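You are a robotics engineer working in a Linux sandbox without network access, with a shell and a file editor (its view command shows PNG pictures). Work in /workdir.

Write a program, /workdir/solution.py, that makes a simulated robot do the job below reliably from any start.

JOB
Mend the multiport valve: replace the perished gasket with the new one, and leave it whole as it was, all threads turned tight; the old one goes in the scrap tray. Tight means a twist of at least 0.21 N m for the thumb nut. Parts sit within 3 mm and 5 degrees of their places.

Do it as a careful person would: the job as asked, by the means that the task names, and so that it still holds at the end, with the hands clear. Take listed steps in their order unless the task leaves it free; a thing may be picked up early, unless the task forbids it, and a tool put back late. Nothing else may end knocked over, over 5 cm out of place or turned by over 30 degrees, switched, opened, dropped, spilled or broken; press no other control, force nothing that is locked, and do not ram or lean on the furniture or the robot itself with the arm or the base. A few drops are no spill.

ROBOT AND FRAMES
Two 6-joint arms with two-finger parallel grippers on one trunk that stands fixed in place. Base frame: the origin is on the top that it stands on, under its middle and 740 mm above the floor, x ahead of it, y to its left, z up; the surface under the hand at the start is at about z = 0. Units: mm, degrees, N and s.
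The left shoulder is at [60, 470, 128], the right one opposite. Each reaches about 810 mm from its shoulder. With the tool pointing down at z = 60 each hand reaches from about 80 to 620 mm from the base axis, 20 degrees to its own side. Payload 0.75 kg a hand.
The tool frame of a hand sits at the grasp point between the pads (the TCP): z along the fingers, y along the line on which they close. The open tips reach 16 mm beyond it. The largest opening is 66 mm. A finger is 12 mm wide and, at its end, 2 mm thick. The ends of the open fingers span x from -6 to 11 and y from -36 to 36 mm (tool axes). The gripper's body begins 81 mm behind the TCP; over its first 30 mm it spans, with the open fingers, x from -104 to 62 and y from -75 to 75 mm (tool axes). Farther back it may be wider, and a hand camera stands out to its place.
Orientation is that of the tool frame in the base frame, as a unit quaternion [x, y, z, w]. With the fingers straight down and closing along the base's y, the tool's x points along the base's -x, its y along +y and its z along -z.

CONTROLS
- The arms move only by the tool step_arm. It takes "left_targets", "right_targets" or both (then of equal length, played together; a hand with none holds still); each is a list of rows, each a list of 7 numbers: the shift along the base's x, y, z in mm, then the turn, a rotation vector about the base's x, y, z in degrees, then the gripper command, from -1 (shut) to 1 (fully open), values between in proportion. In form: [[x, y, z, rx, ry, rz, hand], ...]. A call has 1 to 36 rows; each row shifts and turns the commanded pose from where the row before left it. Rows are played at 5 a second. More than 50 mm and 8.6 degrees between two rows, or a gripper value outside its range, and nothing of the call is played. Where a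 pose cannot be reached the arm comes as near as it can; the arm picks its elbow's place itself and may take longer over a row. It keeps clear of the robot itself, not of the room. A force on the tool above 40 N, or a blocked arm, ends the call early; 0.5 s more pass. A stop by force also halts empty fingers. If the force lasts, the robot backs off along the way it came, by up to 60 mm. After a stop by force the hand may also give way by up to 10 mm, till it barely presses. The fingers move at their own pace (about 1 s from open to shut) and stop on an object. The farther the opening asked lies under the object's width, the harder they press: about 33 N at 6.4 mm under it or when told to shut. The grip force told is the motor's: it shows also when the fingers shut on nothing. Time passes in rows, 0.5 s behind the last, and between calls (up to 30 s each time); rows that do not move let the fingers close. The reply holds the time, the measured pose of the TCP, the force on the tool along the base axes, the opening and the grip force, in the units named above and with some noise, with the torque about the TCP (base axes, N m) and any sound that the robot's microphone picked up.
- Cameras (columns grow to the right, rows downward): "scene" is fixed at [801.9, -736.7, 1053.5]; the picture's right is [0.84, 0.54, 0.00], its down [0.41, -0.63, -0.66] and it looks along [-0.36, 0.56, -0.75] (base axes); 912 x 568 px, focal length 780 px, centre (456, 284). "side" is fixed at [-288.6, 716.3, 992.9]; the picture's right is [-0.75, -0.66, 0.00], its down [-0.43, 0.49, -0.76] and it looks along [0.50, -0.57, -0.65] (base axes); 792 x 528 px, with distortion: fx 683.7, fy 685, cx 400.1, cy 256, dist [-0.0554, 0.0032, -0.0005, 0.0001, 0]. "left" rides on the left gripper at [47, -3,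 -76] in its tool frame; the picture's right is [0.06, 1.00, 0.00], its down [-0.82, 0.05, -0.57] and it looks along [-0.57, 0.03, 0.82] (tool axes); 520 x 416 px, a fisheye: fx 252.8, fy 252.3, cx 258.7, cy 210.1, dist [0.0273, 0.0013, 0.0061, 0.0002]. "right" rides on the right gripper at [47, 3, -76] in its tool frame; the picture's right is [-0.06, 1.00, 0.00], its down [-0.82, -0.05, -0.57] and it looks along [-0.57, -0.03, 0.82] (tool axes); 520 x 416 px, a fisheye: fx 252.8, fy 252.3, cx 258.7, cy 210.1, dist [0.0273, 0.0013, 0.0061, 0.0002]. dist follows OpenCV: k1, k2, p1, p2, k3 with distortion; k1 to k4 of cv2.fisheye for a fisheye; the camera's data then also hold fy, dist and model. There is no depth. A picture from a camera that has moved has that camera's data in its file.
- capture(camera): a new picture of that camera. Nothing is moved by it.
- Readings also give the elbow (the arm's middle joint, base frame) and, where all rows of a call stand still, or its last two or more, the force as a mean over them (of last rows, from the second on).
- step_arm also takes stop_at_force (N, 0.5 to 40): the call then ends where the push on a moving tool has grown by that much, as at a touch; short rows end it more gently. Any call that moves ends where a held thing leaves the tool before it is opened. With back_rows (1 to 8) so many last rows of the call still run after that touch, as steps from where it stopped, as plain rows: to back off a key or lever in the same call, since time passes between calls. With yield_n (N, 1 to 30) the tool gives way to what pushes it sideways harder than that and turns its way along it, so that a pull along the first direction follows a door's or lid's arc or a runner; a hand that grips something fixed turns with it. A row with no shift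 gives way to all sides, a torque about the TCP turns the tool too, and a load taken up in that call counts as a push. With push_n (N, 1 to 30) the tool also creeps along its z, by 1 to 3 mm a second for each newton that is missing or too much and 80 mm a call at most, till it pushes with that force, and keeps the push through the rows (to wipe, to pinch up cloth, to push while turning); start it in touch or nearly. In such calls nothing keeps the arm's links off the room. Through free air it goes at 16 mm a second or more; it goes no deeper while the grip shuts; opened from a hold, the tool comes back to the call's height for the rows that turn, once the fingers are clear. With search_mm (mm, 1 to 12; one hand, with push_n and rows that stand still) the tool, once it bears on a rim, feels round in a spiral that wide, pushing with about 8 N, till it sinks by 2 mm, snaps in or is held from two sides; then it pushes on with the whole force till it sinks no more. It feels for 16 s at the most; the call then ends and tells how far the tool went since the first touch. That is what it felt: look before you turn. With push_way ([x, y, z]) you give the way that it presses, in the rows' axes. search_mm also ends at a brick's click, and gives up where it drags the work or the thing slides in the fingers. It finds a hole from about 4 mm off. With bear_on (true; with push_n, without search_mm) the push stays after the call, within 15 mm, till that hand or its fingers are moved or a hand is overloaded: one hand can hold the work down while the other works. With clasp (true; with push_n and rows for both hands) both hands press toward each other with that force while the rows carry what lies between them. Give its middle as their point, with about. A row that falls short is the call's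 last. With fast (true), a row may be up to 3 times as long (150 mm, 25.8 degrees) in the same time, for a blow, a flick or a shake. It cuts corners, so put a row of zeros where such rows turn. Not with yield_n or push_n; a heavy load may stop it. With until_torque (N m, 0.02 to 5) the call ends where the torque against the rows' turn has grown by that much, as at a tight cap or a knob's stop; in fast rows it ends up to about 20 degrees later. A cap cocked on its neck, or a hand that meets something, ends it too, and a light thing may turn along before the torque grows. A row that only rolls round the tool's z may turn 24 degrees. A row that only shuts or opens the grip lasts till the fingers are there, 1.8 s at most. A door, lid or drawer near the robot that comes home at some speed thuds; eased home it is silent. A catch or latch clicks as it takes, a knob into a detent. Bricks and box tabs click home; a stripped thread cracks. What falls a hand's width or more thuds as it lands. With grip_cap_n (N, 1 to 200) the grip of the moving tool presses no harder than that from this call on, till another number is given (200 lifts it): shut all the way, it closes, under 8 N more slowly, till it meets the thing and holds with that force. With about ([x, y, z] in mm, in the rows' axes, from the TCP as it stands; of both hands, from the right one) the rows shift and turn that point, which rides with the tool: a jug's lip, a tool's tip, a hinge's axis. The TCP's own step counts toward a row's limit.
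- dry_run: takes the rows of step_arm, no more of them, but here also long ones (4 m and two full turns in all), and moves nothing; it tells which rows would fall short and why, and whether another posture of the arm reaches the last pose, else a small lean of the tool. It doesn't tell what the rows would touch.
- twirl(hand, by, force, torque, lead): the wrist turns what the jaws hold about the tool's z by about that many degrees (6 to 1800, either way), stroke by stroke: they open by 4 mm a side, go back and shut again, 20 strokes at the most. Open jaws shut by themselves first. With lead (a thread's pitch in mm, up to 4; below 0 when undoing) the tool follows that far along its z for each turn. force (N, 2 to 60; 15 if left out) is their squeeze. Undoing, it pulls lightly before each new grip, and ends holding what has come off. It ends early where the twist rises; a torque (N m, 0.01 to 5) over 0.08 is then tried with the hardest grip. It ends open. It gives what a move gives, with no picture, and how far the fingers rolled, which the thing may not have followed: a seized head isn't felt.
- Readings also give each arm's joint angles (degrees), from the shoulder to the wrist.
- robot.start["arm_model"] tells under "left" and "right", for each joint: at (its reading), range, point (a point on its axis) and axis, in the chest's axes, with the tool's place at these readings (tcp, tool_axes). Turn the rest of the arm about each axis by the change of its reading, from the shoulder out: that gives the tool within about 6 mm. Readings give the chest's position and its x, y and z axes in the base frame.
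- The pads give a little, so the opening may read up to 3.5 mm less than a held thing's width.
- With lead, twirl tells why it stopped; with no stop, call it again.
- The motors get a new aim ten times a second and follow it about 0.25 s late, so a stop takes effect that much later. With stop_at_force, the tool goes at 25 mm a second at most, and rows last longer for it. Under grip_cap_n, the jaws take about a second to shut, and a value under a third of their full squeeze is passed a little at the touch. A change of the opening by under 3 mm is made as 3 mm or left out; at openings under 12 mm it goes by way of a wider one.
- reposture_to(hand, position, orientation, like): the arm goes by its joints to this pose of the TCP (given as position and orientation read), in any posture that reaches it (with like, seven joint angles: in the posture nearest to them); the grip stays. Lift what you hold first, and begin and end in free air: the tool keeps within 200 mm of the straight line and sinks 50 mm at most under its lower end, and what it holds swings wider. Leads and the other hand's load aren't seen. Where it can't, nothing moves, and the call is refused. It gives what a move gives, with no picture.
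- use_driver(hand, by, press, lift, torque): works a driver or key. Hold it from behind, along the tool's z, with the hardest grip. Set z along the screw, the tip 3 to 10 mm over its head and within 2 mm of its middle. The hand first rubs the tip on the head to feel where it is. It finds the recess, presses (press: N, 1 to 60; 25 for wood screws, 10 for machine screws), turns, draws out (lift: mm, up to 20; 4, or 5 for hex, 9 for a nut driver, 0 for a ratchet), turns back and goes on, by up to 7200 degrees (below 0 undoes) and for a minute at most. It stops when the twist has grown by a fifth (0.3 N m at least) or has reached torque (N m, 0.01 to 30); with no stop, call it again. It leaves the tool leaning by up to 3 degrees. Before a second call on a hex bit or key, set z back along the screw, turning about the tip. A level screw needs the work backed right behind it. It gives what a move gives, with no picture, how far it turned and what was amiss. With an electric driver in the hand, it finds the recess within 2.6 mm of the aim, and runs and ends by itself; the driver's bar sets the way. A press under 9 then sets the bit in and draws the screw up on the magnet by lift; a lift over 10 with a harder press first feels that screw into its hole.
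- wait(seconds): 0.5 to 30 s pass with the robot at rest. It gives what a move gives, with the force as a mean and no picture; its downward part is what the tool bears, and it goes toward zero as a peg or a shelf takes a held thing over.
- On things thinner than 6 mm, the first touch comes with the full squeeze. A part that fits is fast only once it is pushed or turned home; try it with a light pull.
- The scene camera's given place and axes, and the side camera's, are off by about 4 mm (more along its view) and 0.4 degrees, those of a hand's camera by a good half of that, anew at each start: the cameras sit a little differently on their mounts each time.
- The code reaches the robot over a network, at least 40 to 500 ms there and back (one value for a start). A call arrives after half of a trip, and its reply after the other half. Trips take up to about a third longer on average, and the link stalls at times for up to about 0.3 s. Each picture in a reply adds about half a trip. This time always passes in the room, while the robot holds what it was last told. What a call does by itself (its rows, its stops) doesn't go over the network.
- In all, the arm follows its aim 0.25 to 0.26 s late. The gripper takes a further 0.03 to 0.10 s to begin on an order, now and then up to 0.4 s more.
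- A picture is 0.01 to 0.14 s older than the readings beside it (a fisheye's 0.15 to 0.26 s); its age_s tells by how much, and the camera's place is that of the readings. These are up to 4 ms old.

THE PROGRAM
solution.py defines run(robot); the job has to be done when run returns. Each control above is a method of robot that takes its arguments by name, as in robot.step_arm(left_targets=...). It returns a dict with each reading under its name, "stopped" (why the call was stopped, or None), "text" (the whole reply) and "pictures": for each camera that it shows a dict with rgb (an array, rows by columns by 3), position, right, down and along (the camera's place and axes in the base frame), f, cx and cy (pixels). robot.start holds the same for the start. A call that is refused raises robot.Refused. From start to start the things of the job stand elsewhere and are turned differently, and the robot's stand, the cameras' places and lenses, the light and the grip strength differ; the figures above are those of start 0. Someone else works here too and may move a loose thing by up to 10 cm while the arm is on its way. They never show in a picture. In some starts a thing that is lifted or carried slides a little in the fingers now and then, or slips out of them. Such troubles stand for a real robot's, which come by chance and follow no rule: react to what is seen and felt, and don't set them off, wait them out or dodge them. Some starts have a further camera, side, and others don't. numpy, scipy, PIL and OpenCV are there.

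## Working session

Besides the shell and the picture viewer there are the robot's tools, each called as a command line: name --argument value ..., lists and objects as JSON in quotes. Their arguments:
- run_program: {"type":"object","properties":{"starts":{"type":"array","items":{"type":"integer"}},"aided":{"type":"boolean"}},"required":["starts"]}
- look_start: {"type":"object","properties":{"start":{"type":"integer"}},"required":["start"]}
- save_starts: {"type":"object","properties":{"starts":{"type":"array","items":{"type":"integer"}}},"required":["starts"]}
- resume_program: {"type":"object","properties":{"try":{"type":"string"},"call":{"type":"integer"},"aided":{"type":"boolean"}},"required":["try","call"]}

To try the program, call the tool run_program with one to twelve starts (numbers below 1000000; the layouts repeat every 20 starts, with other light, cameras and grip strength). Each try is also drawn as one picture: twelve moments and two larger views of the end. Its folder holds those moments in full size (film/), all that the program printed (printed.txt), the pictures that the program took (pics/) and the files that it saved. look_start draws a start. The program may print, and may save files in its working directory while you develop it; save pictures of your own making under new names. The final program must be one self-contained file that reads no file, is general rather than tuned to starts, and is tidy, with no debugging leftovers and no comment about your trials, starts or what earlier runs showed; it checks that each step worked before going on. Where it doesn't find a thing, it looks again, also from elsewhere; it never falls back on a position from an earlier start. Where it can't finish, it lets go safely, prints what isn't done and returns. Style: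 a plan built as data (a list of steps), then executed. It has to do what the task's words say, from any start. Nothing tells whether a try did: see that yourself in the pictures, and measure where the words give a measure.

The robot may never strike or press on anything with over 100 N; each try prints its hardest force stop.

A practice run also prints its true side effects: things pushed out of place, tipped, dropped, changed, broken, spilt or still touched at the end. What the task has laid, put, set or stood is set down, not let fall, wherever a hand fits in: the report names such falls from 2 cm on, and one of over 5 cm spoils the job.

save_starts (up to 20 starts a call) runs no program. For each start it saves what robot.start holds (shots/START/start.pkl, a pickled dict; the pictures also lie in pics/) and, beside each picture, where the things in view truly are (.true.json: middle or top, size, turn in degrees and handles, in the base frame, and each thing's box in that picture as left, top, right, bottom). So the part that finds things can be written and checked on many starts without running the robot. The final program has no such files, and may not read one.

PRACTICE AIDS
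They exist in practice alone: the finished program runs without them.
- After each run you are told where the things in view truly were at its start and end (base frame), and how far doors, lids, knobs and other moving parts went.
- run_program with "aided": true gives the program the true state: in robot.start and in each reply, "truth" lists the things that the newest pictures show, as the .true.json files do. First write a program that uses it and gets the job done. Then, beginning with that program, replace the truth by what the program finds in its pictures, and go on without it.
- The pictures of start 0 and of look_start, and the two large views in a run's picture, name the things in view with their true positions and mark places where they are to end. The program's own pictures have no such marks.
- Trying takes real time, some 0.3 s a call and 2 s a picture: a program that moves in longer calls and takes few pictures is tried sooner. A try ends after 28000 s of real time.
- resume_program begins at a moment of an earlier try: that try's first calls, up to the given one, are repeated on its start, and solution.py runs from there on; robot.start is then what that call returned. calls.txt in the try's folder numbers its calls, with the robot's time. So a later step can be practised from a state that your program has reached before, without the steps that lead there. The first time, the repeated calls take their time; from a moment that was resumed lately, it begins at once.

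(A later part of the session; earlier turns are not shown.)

View /workdir/pics/m0.png

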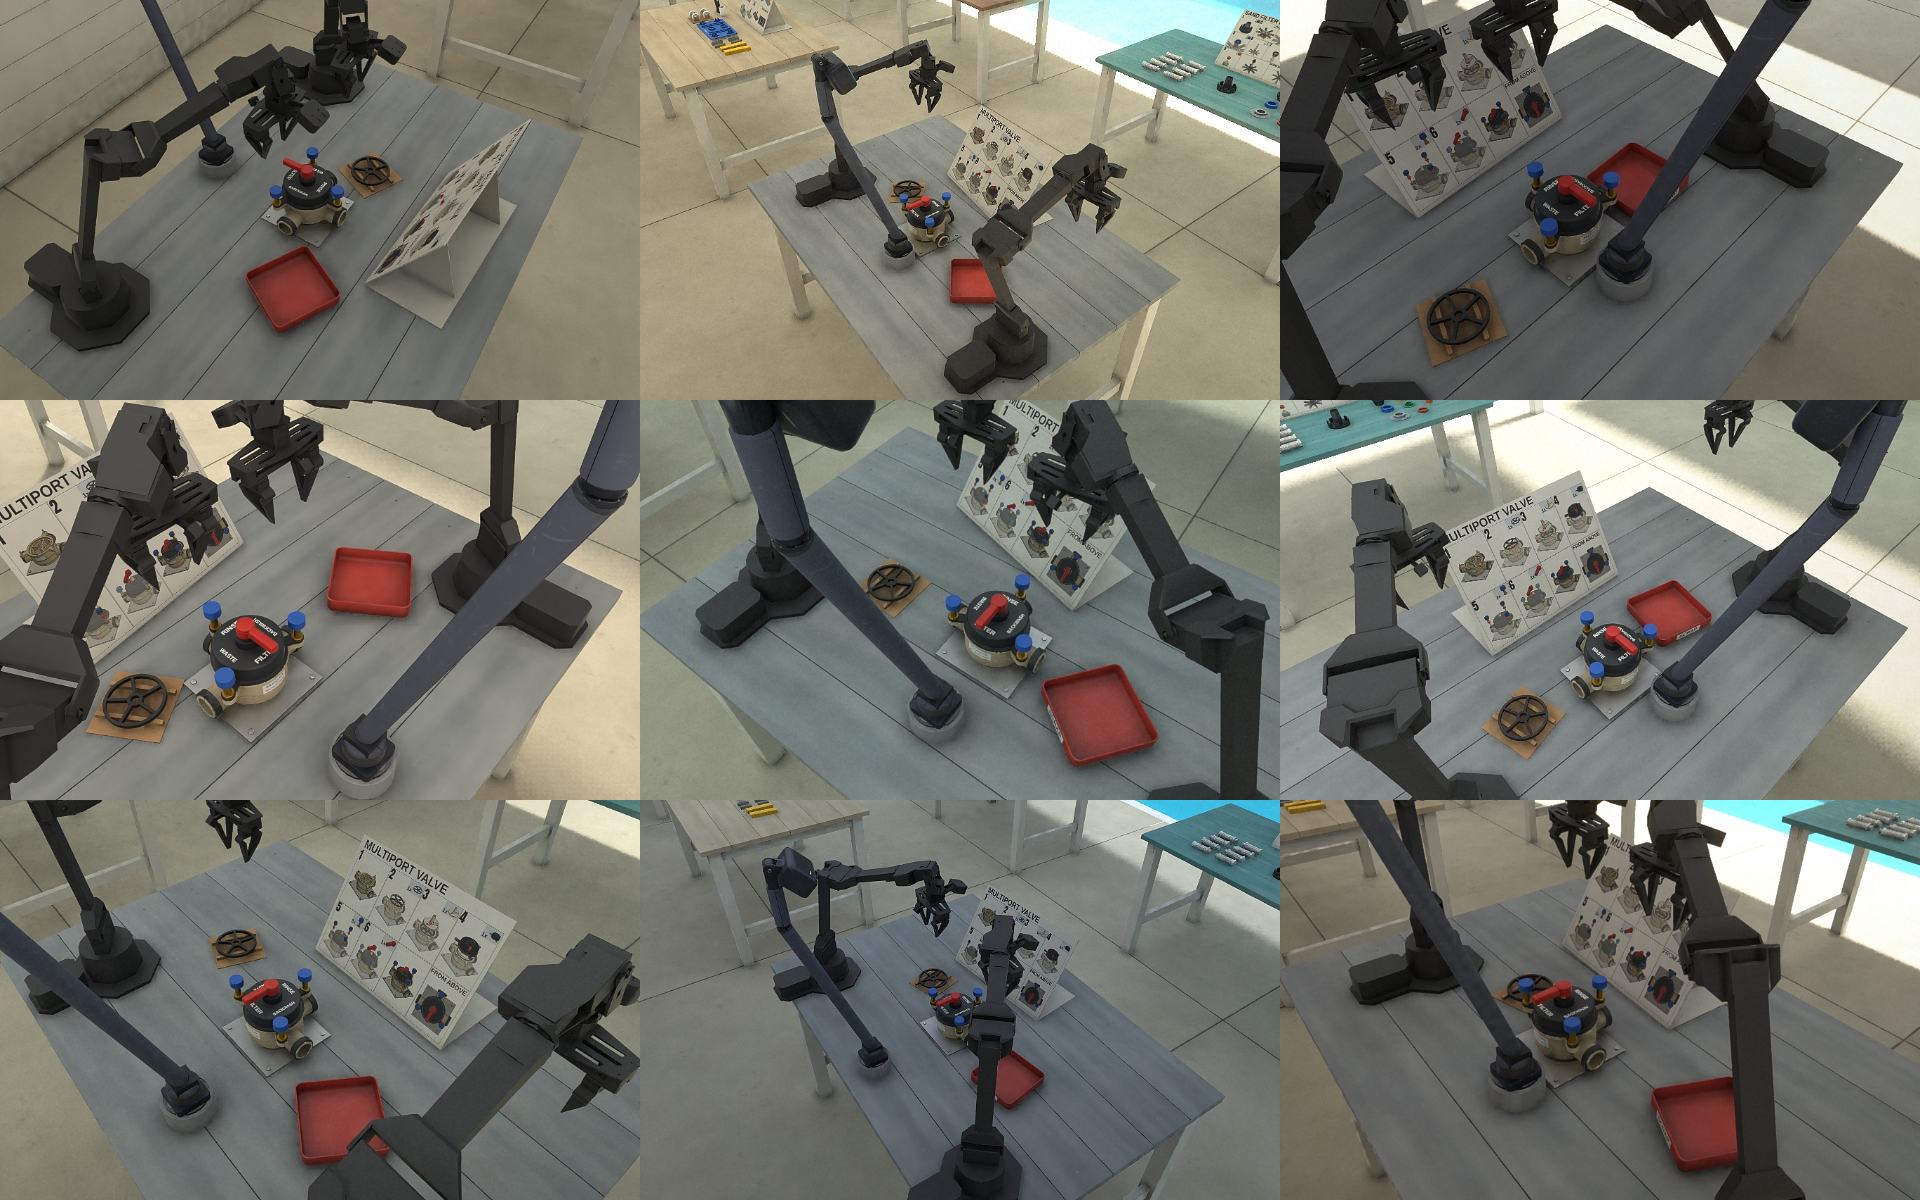

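View /workdir/pics/m1.png

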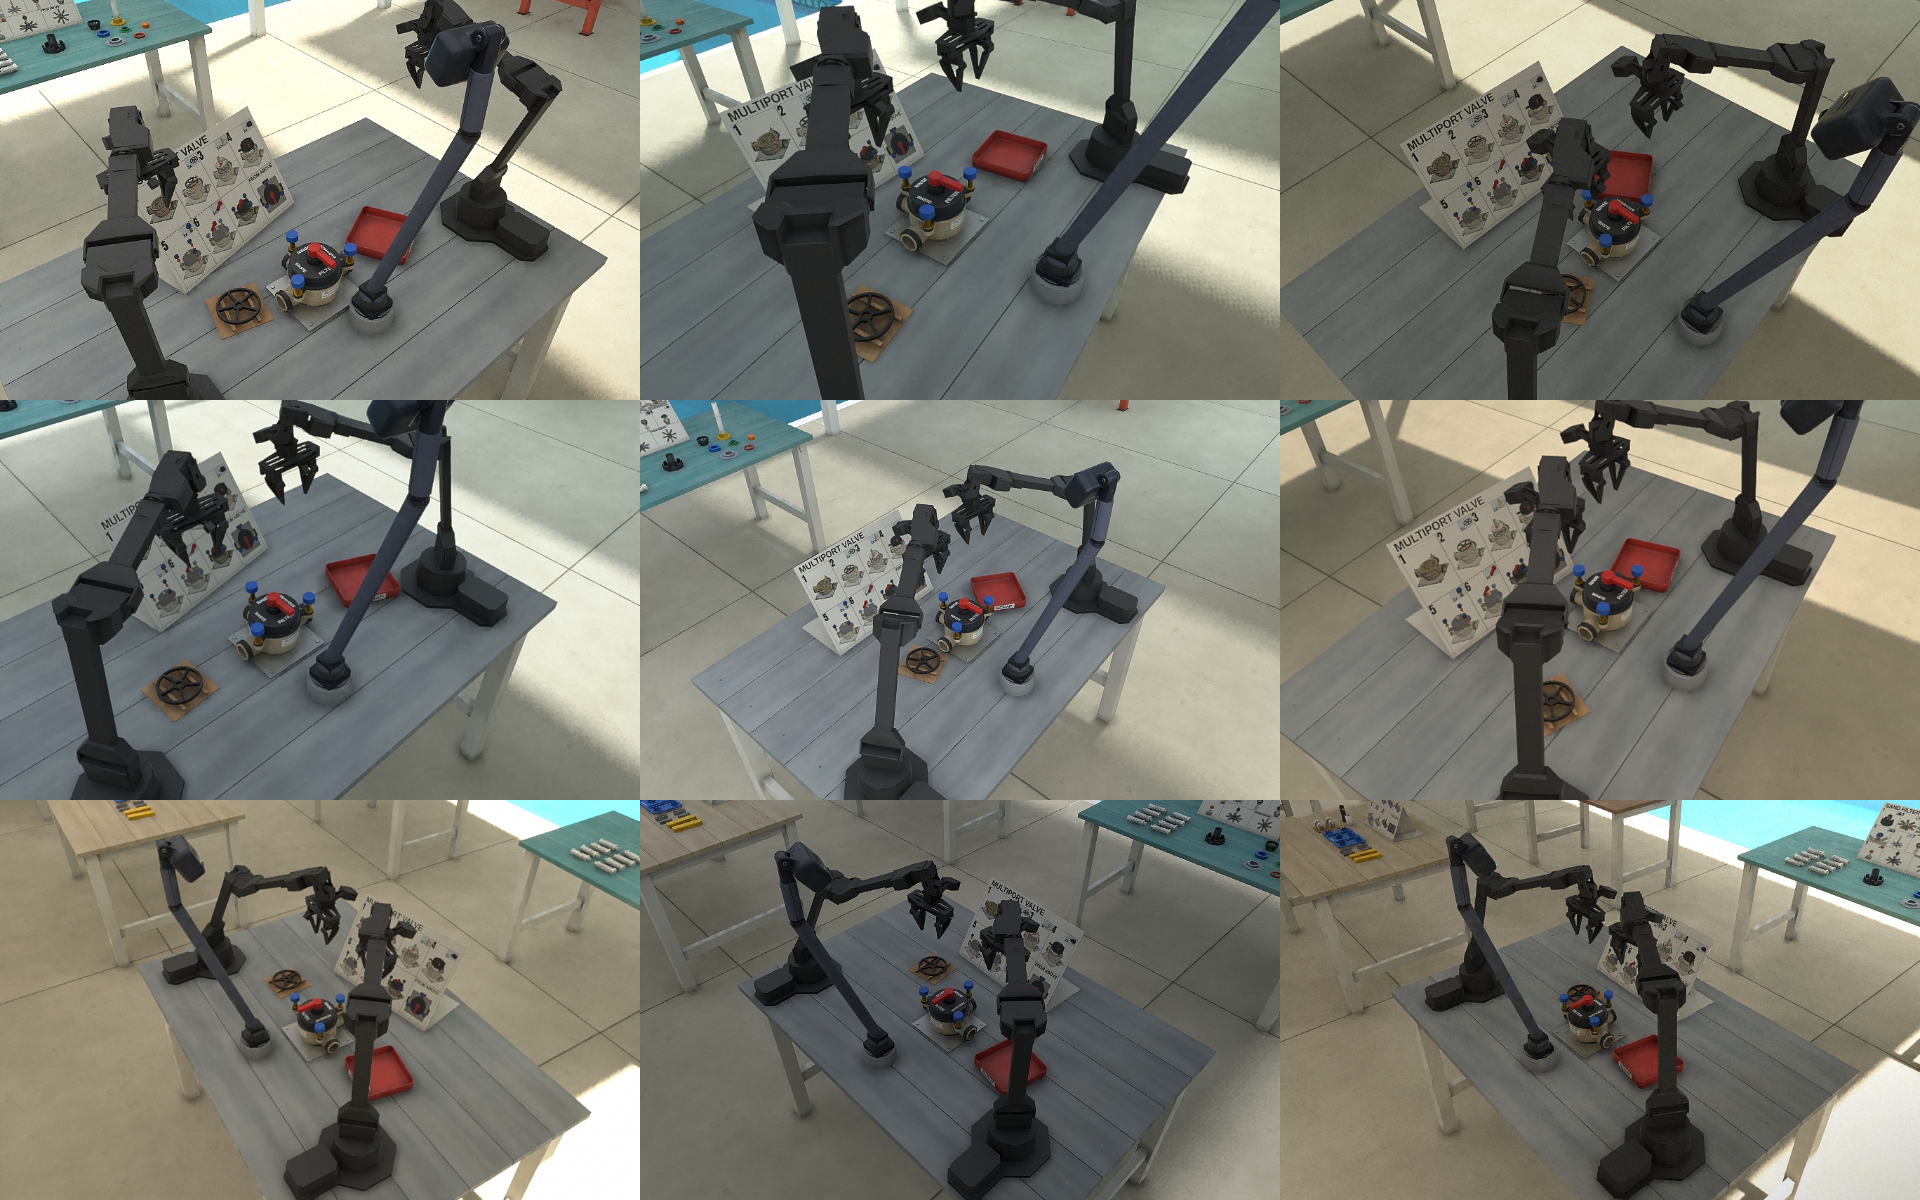

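```bash
cd /workdir; python3 -c "
import cv2,numpy as np
a=cv2.imread('shots/6/pics/000_scene.png')[40:370,440:780]
b=cv2.imread('shots/5/pics/000_scene.png')[90:380,210:500]
cv2.imwrite('pics/a.png',np.hstack([cv2.resize(a,(1020,990),interpolation=cv2.INTER_CUBIC),cv2.resize(b,(990,990),interpolation=cv2.INTER_CUBIC)]))
a=cv2.imread('shots/3/pics/000_scene.png')[270:510,100:480]
cv2.imwrite('pics/b.png',cv2.resize(a,None,fx=4,fy=4,interpolation=cv2.INTER_CUBIC))
"
```

```text
(no output)
```

View /workdir/pics/a.png

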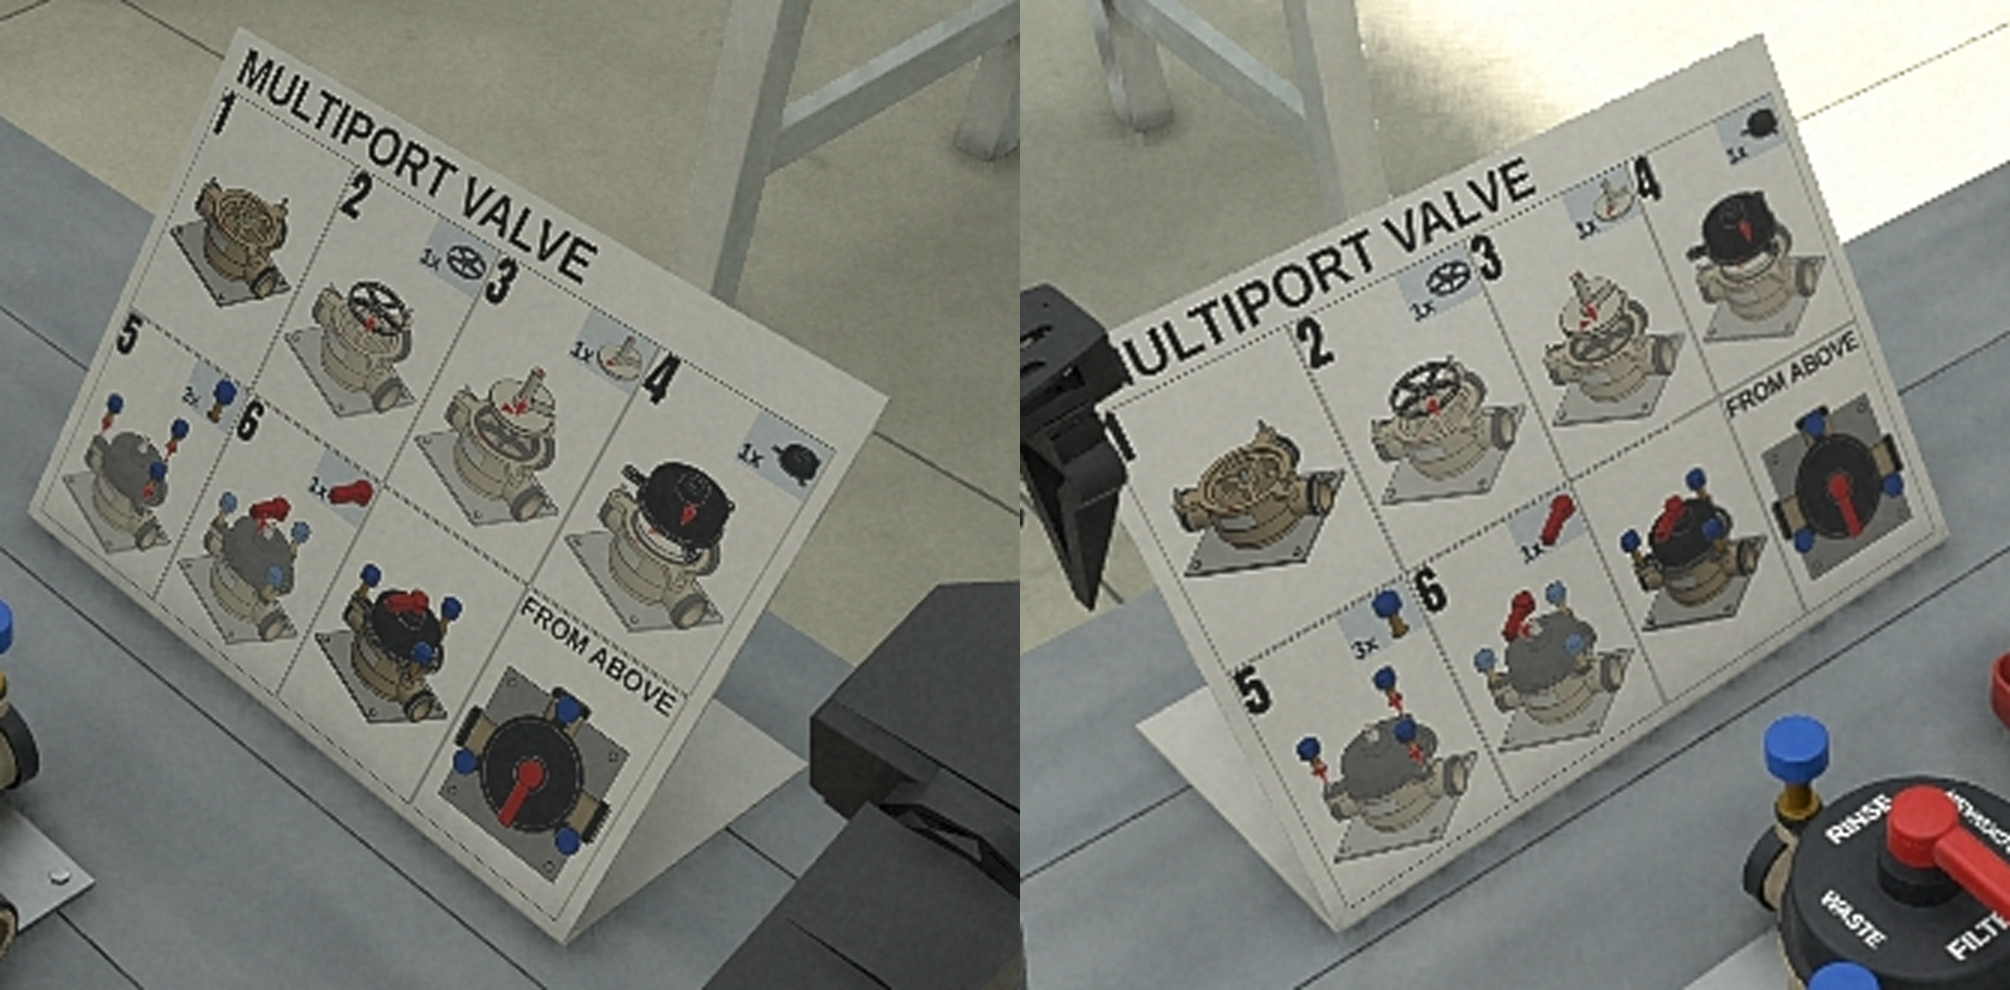

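View /workdir/pics/b.png

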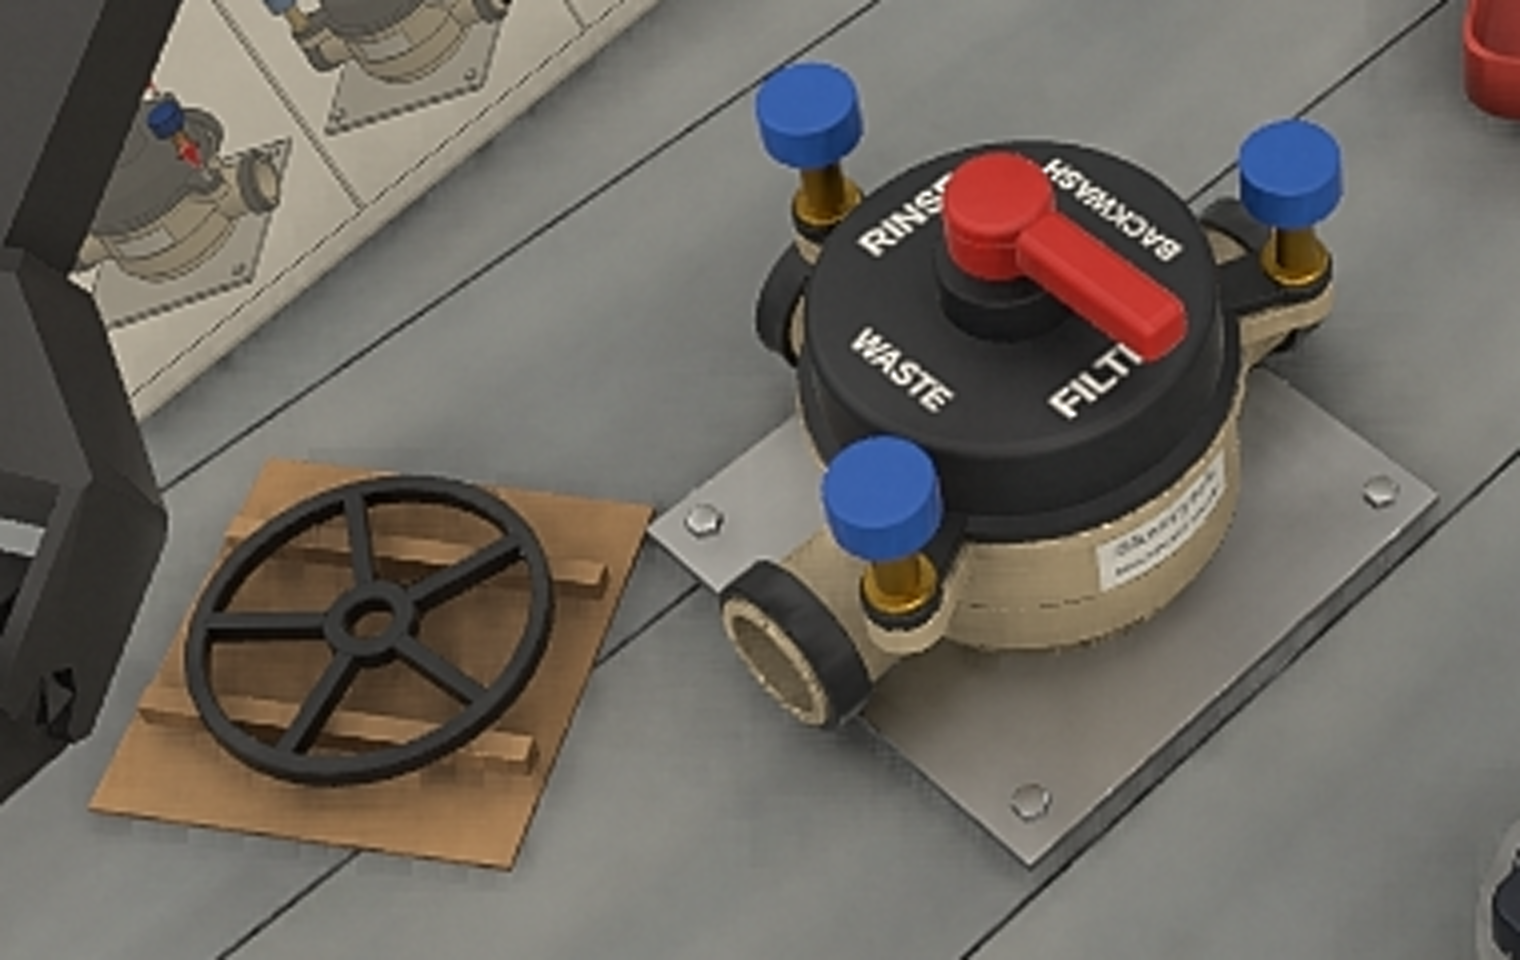

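```bash
mkdir -p /workdir/dev; cd /workdir; cat > dev/base0.py <<'EOF'
import numpy as np, pickle, time
from scipy.spatial.transform import Rotation as Rot
DOWN = np.diag([-1., 1., -1.])
def Rz(a): return Rot.from_euler('z', a, degrees=True).as_matrix()
def Ry(a): return Rot.from_euler('y', a, degrees=True).as_matrix()
def Rx(a): return Rot.from_euler('x', a, degrees=True).as_matrix()
class Bot:
    def __init__(s, robot):
        s.r = robot; s.last = robot.start; s.g = {'left': 1., 'right': 1.}; s.log = []
    def pose(s, h):
        return np.array(s.last[h + '_position'], float), Rot.from_quat(s.last[h + '_orientation']).as_matrix()
    def call(s, name, **k):
        t = time.time()
        r = getattr(s.r, name)(**k)
        if 'left_position' in r: s.last = r
        s.log.append((name, k, r))
        return r
    def rel(s, h, d=(0, 0, 0), w=(0, 0, 0), g=None, n=None, v=40., hold=0, **k):
        d = np.array(d, float); w = np.array(w, float)
        if g is not None: s.g[h] = g
        n = n or int(max(1, np.ceil(np.linalg.norm(d) / v), np.ceil(np.linalg.norm(w) / 8)))
        rows = [[*(d / n), *(w / n), s.g[h]]] * n + [[0] * 6 + [s.g[h]]] * hold
        return s.call('step_arm', **{h + '_targets': [[float(x) for x in r] for r in rows]}, **k)
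    def goto(s, h, p, R, it=2, **k):
        for i in range(it):
            p0, R0 = s.pose(h)
            r = s.rel(h, np.array(p) - p0, Rot.from_matrix(R @ R0.T).as_rotvec(degrees=True), **k)
            p0, R0 = s.pose(h)
            print('goto', h, np.round(p, 1), 'err', np.round(p0 - p, 1), np.round(Rot.from_matrix(R0 @ R.T).as_rotvec(degrees=True), 1), 'F', r[h + '_force'], r[h + '_torque'], r['stopped'], 't', r['time_s'], list(r['pictures']))
        return r
    def cap(s, c): return s.call('capture', camera=c)
    def save(s):
        pickle.dump((s.r.start, s.log), open('log.pkl', 'wb'))
EOF
cat dev/base0.py > solution.py; cat >> solution.py <<'EOF'
def run(robot):
    import os
    print(os.getcwd())
    b = Bot(robot)
    try:
        print(robot.start.get('truth'))
        r = b.goto('left', [300, 300, 300], DOWN)
        print(r['text'])
        for y in (200, 130, 50):
            b.goto('left', [440, y, 270], DOWN, it=1); r = b.cap('left')
        print(r['text']); print(r.keys())
        b.goto('left', [300, 300, 300], DOWN, it=1)
        for y in (0, -60):
            b.goto('right', [440, y, 230], DOWN, it=1); b.cap('right')
        for p in ([290, 0, 260], [290, 0, 190], [330, 0, 190], [254, -76, 170]):
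            b.goto('right', p, DOWN, it=3); b.cap('right')
        b.goto('right', [290, 0, 200], Rz(60) @ DOWN, it=2); b.cap('right')
        b.goto('right', [290, 0, 200], Rz(-60) @ DOWN, it=2); b.cap('right')
        b.goto('right', [200, -200, 200], DOWN, it=1)
        b.goto('right', [290, -130, 90], Rz(90) @ Ry(-25) @ DOWN, it=2); b.cap('right')
        b.cap('scene')
        b.goto('left', [360, 193, 70], DOWN, it=2); b.cap('left')
        b.rel('left', g=-1, n=6); b.cap('left')
    finally:
        b.save()
EOF
```

```text
(no output)
```

run_program --starts '[0]' --aided true

```text
start 0: the program ran to its end; ended at 45 s after 45 calls; force stops 0; side effects: none; picture: runs/002_start0/film.png
truly, at the start (base frame, mm): new gasket middle [360.0, 193.0, 16.0], turned -106.0 degrees; valve cover middle [308.0, 0.0, 100.0], turned -90.0 degrees; thumb nut middle [374.0, 0.0, 104.0], turned -90.0 degrees; thumb nut middle [255.0, 76.0, 104.0], turned -90.0 degrees; thumb nut middle [254.0, -76.0, 104.0], turned -90.0 degrees; selector lever middle [264.0, 0.0, 139.0], turned -90.0 degrees; valve scrap top [392.0, -216.0, 4.0], turned -117.0 degrees; packing card middle [360.0, 193.0, 6.0], turned -116.0 degrees; scrap tray middle [392.0, -216.0, 16.0], turned -117.0 degrees; leaflet middle [622.0, 90.0, 133.0], turned -93.0 degrees
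truly, at the end (base frame, mm): new gasket middle [360.0, 193.0, 16.0], turned -106.0 degrees; valve rotor middle [290.0, 0.0, 110.0], turned -90.0 degrees; valve cover middle [308.0, 0.0, 100.0], turned -90.0 degrees; thumb nut middle [374.0, 0.0, 104.0], turned -90.0 degrees; thumb nut middle [255.0, 76.0, 104.0], turned -90.0 degrees; thumb nut middle [254.0, -76.0, 104.0], turned -90.0 degrees; selector lever middle [264.0, 0.0, 139.0], turned -90.0 degrees; valve scrap top [392.0, -216.0, 4.0], turned -117.0 degrees; packing card middle [360.0, 193.0, 6.0], turned -116.0 degrees; scrap tray middle [392.0, -216.0, 16.0], turned -117.0 degrees; leaflet middle [622.0, 90.0, 133.0], turned -93.0 degrees
1, 0.11, -0.03] None t 11.2 []
goto right [290   0 260] err [ 43.5 -46.2   2.4] [-0.2  0.1  0.3] F [-0.5, -0.9, 1.4] [-0.19, 0.14, 0.02] None t 12.2 []
goto right [290   0 260] err [ 36.8 -40.    0.9] [-0.1  0.   0.2] F [0.1, -1.0, 2.0] [-0.19, 0.06, 0.01] None t 13.1 []
goto right [290   0 260] err [ 29.6 -34.9   0.7] [ 0.1 -0.1  0.3] F [-0.1, -0.9, 1.9] [-0.22, 0.12, -0.02] None t 14.0 []
goto right [290   0 190] err [  0.5   1.  -15.4] [-1.6  0.7  0.2] F [9.2, 18.4, 4.9] [-0.16, 0.13, 0.0] None t 15.4 []
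goto right [290   0 190] err [ 0.  -0.3 -1.9] [-0.2  0.1 -0.3] F [4.7, 9.8, 1.4] [-0.07, 0.11, 0.01] None t 16.3 []
goto right [290   0 190] err [ 0.  -0.3 -1.6] [-0.2  0.  -0.3] F [3.4, 8.3, -1.5] [-0.07, 0.1, 0.03] None t 17.1 []
goto right [330   0 190] err [-0.1 -2.3 14. ] [ 1.5 -0.8 -0.2] F [-8.0, -12.7, -6.7] [0.12, -0.18, -0.04] None t 18.4 []
goto right [330   0 190] err [0.7 0.5 1.6] [0.5 0.  0. ] F [2.5, 4.4, 4.1] [-0.23, 0.06, 0.01] None t 19.3 []
goto right [330   0 190] err [ 0.1  0.  -0.4] [-0.1  0.3  0.3] F [-7.5, -13.9, -5.3] [0.2, -0.15, -0.01] None t 20.2 []
goto right [254 -76 170] err [-0.3  2.7 -4.5] [-0.5  0.6  0.2] F [5.5, 9.1, 1.2] [-0.11, 0.13, 0.0] None t 21.8 []
goto right [254 -76 170] err [-0.7 -1.1 -1.2] [-0.5 -0.3 -0.3] F [5.5, 9.6, 2.7] [-0.16, 0.2, -0.02] None t 22.6 []
goto right [254 -76 170] err [-1.5 -0.8 -0.9] [-0.2  0.   0.2] F [0.9, 2.4, -2.4] [0.02, -0.11, -0.04] None t 23.5 []
goto right [290   0 200] err [ 0.3 -0.8  6.5] [ 1.   1.8 -0.4] F [-7.3, -14.9, -6.5] [0.19, -0.18, -0.03] None t 26.1 []
goto right [290   0 200] err [0.5 0.9 2.9] [0.2 0.1 0.1] F [1.7, 5.3, 5.0] [-0.18, 0.16, 0.0] None t 26.9 []
goto right [290   0 200] err [ 0.1 -0.8 -2.9] [-1.5  0.1  0.7] F [-6.1, -12.5, -5.5] [0.17, -0.07, -0.01] None t 31.0 []
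goto right [290   0 200] err [ 0.1  1.6 -7.2] [-1.1  0.4 -0.2] F [5.3, 12.7, 5.8] [-0.23, 0.03, -0.01] None t 31.8 []
goto right [ 200 -200  200] err [1.2 0.6 9.9] [ 0.5  1.7 -0.3] F [3.1, 6.7, 1.5] [0.01, -0.11, 0.02] None t 34.3 []
goto right [ 290 -130   90] err [-5.1 -7.7 -1.6] [-0.6  1.9  0.6] F [-5.6, -4.8, -1.4] [-0.2, 0.13, 0.16] None t 37.4 []
goto right [ 290 -130   90] err [ 0.   0.6 -0.3] [0.1 0.4 0.1] F [-4.4, -5.5, 0.7] [-0.09, 0.21, 0.04] None t 38.3 []
goto left [360 193  70] err [-3.7  4.   2.8] [ 0.2 -0.3  0.1] F [-3.8, 3.8, 1.1] [0.05, 0.14, 0.03] None t 40.8 []
goto left [360 193  70] err [-1.4  1.2 -2.1] [ 0.2 -0.1  0.2] F [-5.3, 5.2, 0.6] [0.17, 0.09, -0.01] None t 41.6 []
```

```bash
cd /workdir; ls runs/002_start0 runs/002_start0/pics; cut -c1-420 runs/002_start0/printed.txt | head -70; head -20 runs/002_start0/calls.txt | cut -c1-300
```

```text
runs/002_start0:
calls.txt
film
film.png
log.pkl
pics
printed.txt
solution.py

runs/002_start0/pics:
000_left.json
000_left.png
000_right.json
000_right.png
000_scene.json
000_scene.png
000_side.json
000_side.png
004_left.json
004_left.png
007_left.json
007_left.png
009_left.json
009_left.png
012_right.json
012_right.png
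015_right.json
015_right.png
019_right.json
019_right.png
024_right.json
024_right.png
028_right.json
028_right.png
033_right.json
033_right.png
037_right.json
037_right.png
040_right.json
040_right.png
046_right.json
046_right.png
047_scene.json
047_scene.png
050_left.json
050_left.png
053_left.json
053_left.png
/workdir/runs/002_start0
[{'name': 'new gasket', 'centre': [360.0, 193.0, 16.0], 'size': [103.0, 103.0, 8.0], 'yaw': -106.0, 'tilt': 0, 'foot_top_z': [12.0, 20.0]}, {'name': 'valve cover', 'centre': [308.0, 0.0, 100.0], 'size': [173.0, 154.0, 50.0], 'yaw': -90.0, 'tilt': 0, 'foot_top_z': [75.0, 125.0]}, {'name': 'thumb nut', 'centre': [374.0, 0.0, 104.0], 'size': [29.0, 28.0, 46.0], 'yaw': -90.0, 'tilt': 0, 'foot_top_z': [81.0, 127.0]}, {'na
goto left [300 300 300] err [ 2.1 -1.5  1.4] [0.1 0.2 0.1] F [6.3, -3.9, 4.3] [0.04, 0.14, -0.04] None t 1.5 []
goto left [300 300 300] err [-0.2  0.5 -0.2] [0.  0.2 0.1] F [6.2, -4.6, 4.8] [0.18, 0.13, 0.03] None t 2.3 []
time_s: 2.3
left_position: [299.8, 300.5, 299.8]
left_orientation: [-0.001, 1.0, 0.0, -0.002]
left_force: [6.2, -4.6, 4.8]
left_torque: [0.18, 0.13, 0.03]
left_finger_gap: 66.1
left_finger_force: 0.0
left_joint angles: [35.2, -11.0, 0.0, 88.3, 0.2, 102.8, 35.2]
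left_elbow: [60.9, 469.1, 433.9]
right_position: [275.2, -87.9, 292.3]
right_orientation: [-0.002, 1.0, -0.007, -0.003]
right_force: [-1.3, -2.1, -1.8]
right_torque: [0.12, -0.05, -0.01]
right_finger_gap: 66.1
right_finger_force: 0.1
right_joint angles: [60.6, 20.3, 0.0, 49.6, 0.0, 111.0, 60.3]
right_elbow: [139.1, -331.1, 389.0]
left joints allow a turn about the tool's z of: [210.0, -140.0]
chest position: [0.0, 0.0, 128.0]
chest axes: [[1.0, 0.0, 0.0], [0.0, 1.0, 0.0], [0.0, 0.0, 1.0]]
goto left [440 200 270] err [-4.5  1.7 -2.3] [-0.2  0.   0.1] F [-9.6, 6.6, -6.2] [-0.01, -0.15, 0.06] None t 4.0 []
goto left [440 130 270] err [-0.5 11.9 -0.7] [-0.3 -0.3 -0.7] F [-4.8, 3.8, -2.2] [-0.2, -0.04, -0.07] None t 5.4 []
goto left [440  50 270] err [-0.3 91.8 -0.7] [-0.5 -0.2 -0.6] F [0.6, -0.9, 2.8] [0.05, 0.19, -0.07] None t 6.5 []
taken
dict_keys(['stopped', 'text', 'taken', 'truth', 'pictures'])
goto left [300 300 300] err [ 2.8 -2.9  0.9] [0.  0.1 0.2] F [4.8, -4.4, 4.8] [-0.17, -0.13, -0.04] None t 8.8 []
goto right [440   0 230] err [-101.   -54.5   37.8] [-0.3  0.2  0. ] F [-2.4, -4.8, -2.3] [0.21, -0.15, 0.0] None t 10.1 []
goto right [440 -60 230] err [-92.5   2.4  32.5] [-0.6  0.3  0. ] F [-1.8, -2.6, -0.6] [-0.21, 0.11, -0.03] None t 11.2 []
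goto right [290   0 260] err [ 43.5 -46.2   2.4] [-0.2  0.1  0.3] F [-0.5, -0.9, 1.4] [-0.19, 0.14, 0.02] None t 12.2 []
goto right [290   0 260] err [ 36.8 -40.    0.9] [-0.1  0.   0.2] F [0.1, -1.0, 2.0] [-0.19, 0.06, 0.01] None t 13.1 []
goto right [290   0 260] err [ 29.6 -34.9   0.7] [ 0.1 -0.1  0.3] F [-0.1, -0.9, 1.9] [-0.22, 0.12, -0.02] None t 14.0 []
goto right [290   0 190] err [  0.5   1.  -15.4] [-1.6  0.7  0.2] F [9.2, 18.4, 4.9] [-0.16, 0.13, 0.0] None t 15.4 []
goto right [290   0 190] err [ 0.  -0.3 -1.9] [-0.2  0.1 -0.3] F [4.7, 9.8, 1.4] [-0.07, 0.11, 0.01] None t 16.3 []
goto right [290   0 190] err [ 0.  -0.3 -1.6] [-0.2  0.  -0.3] F [3.4, 8.3, -1.5] [-0.07, 0.1, 0.03] None t 17.1 []
goto right [330   0 190] err [-0.1 -2.3 14. ] [ 1.5 -0.8 -0.2] F [-8.0, -12.7, -6.7] [0.12, -0.18, -0.04] None t 18.4 []
goto right [330   0 190] err [0.7 0.5 1.6] [0.5 0.  0. ] F [2.5, 4.4, 4.1] [-0.23, 0.06, 0.01] None t 19.3 []
goto right [330   0 190] err [ 0.1  0.  -0.4] [-0.1  0.3  0.3] F [-7.5, -13.9, -5.3] [0.2, -0.15, -0.01] None t 20.2 []
goto right [254 -76 170] err [-0.3  2.7 -4.5] [-0.5  0.6  0.2] F [5.5, 9.1, 1.2] [-0.11, 0.13, 0.0] None t 21.8 []
goto right [254 -76 170] err [-0.7 -1.1 -1.2] [-0.5 -0.3 -0.3] F [5.5, 9.6, 2.7] [-0.16, 0.2, -0.02] None t 22.6 []
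goto right [254 -76 170] err [-1.5 -0.8 -0.9] [-0.2  0.   0.2] F [0.9, 2.4, -2.4] [0.02, -0.11, -0.04] None t 23.5 []
goto right [290   0 200] err [ 0.3 -0.8  6.5] [ 1.   1.8 -0.4] F [-7.3, -14.9, -6.5] [0.19, -0.18, -0.03] None t 26.1 []
goto right [290   0 200] err [0.5 0.9 2.9] [0.2 0.1 0.1] F [1.7, 5.3, 5.0] [-0.18, 0.16, 0.0] None t 26.9 []
goto right [290   0 200] err [ 0.1 -0.8 -2.9] [-1.5  0.1  0.7] F [-6.1, -12.5, -5.5] [0.17, -0.07, -0.01] None t 31.0 []
goto right [290   0 200] err [ 0.1  1.6 -7.2] [-1.1  0.4 -0.2] F [5.3, 12.7, 5.8] [-0.23, 0.03, -0.01] None t 31.8 []
goto right [ 200 -200  200] err [1.2 0.6 9.9] [ 0.5  1.7 -0.3] F [3.1, 6.7, 1.5] [0.01, -0.11, 0.02] None t 34.3 []
goto right [ 290 -130   90] err [-5.1 -7.7 -1.6] [-0.6  1.9  0.6] F [-5.6, -4.8, -1.4] [-0.2, 0.13, 0.16] None t 37.4 []
goto right [ 290 -130   90] err [ 0.   0.6 -0.3] [0.1 0.4 0.1] F [-4.4, -5.5, 0.7] [-0.09, 0.21, 0.04] None t 38.3 []
goto left [360 193  70] err [-3.7  4.   2.8] [ 0.2 -0.3  0.1] F [-3.8, 3.8, 1.1] [0.05, 0.14, 0.03] None t 40.8 []
goto left [360 193  70] err [-1.4  1.2 -2.1] [ 0.2 -0.1  0.2] F [-5.3, 5.2, 0.6] [0.17, 0.09, -0.01] None t 41.6 []
1 1.5 s step_arm
2 2.3 s step_arm
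3 4.0 s step_arm
4 4.2 s capture
5 5.4 s step_arm
6 5.6 s capture
7 6.5 s step_arm
8 6.7 s capture
9 8.8 s step_arm
10 10.1 s step_arm
11 10.2 s capture
12 11.2 s step_arm
13 11.3 s capture
14 12.2 s step_arm
15 13.1 s step_arm
16 14.0 s step_arm
17 14.1 s capture
18 15.4 s step_arm
19 16.3 s step_arm
20 17.1 s step_arm
```

View /workdir/runs/002_start0/film.png

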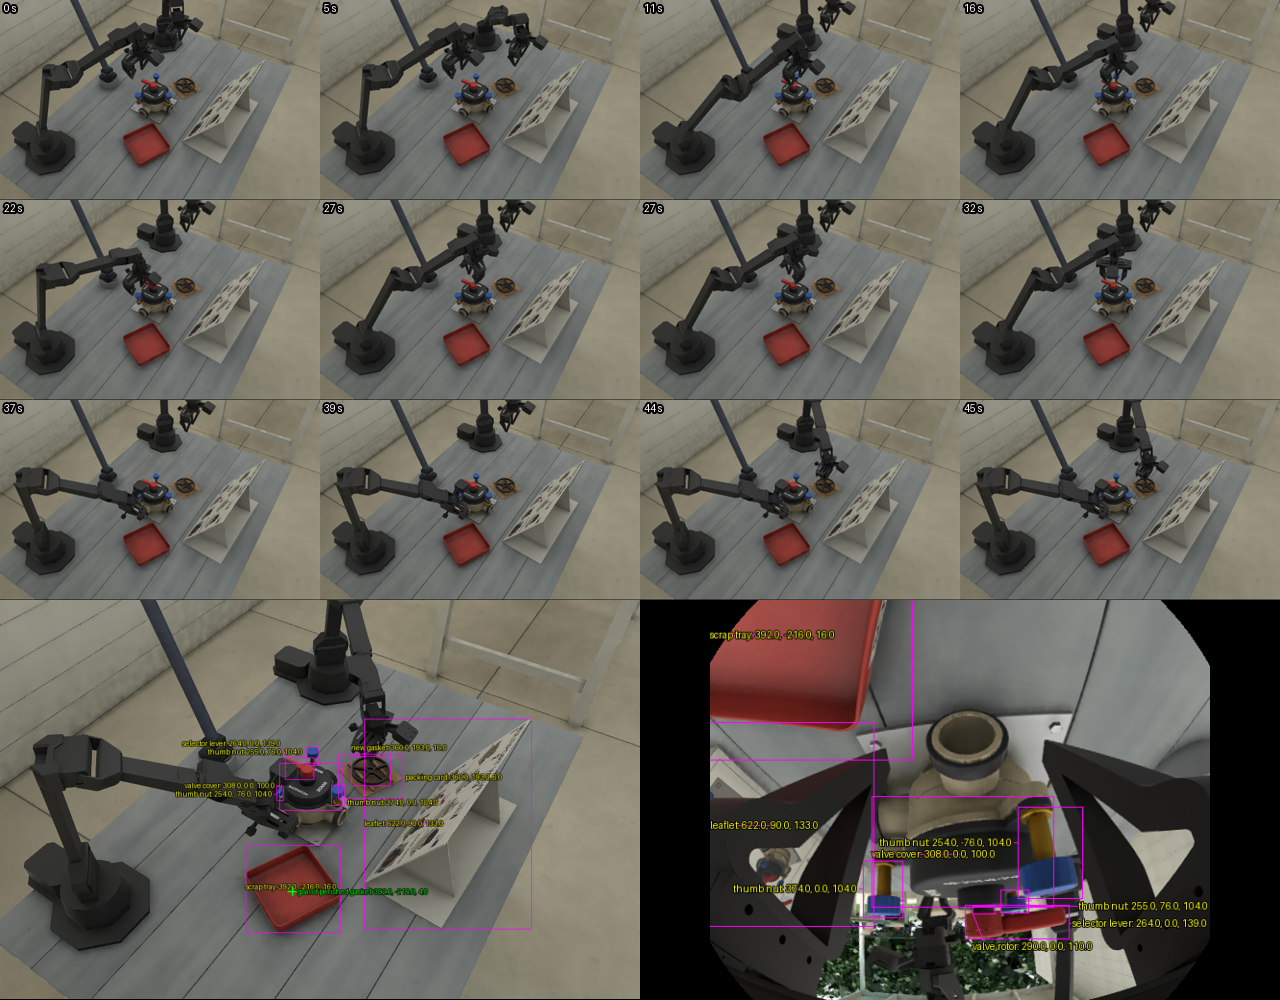

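```bash
cd /workdir; cat > dev/mont.py <<'EOF'
import sys, cv2, numpy as np
def mont(ims, out, cols=3, sc=1.0, labels=None):
    ims=[cv2.resize(i,None,fx=sc,fy=sc,interpolation=cv2.INTER_CUBIC) if sc!=1 else i.copy() for i in ims]
    h=max(i.shape[0] for i in ims); w=max(i.shape[1] for i in ims)
    rows=(len(ims)+cols-1)//cols
    M=np.zeros((rows*h,cols*w,3),np.uint8)
    for k,i in enumerate(ims):
        if i.ndim==2: i=cv2.cvtColor(i,cv2.COLOR_GRAY2BGR)
        if labels: cv2.putText(i,str(labels[k]),(4,16),0,0.55,(0,255,255),1,cv2.LINE_AA)
        M[k//cols*h:k//cols*h+i.shape[0],k%cols*w:k%cols*w+i.shape[1]]=i
    cv2.imwrite(out,M)
if __name__=='__main__':
    cols=int(sys.argv[1]); sc=float(sys.argv[2]); fs=sys.argv[3:]
    mont([cv2.imread(f) for f in fs],'/workdir/pics/v.png',cols,sc,[f.split('/')[-1] for f in fs])
EOF
P=runs/002_start0/pics; python3 dev/mont.py 3 1.25 $P/004_left.png $P/024_right.png $P/033_right.png $P/037_right.png $P/050_left.png $P/053_left.png
```

```text
(no output)
```

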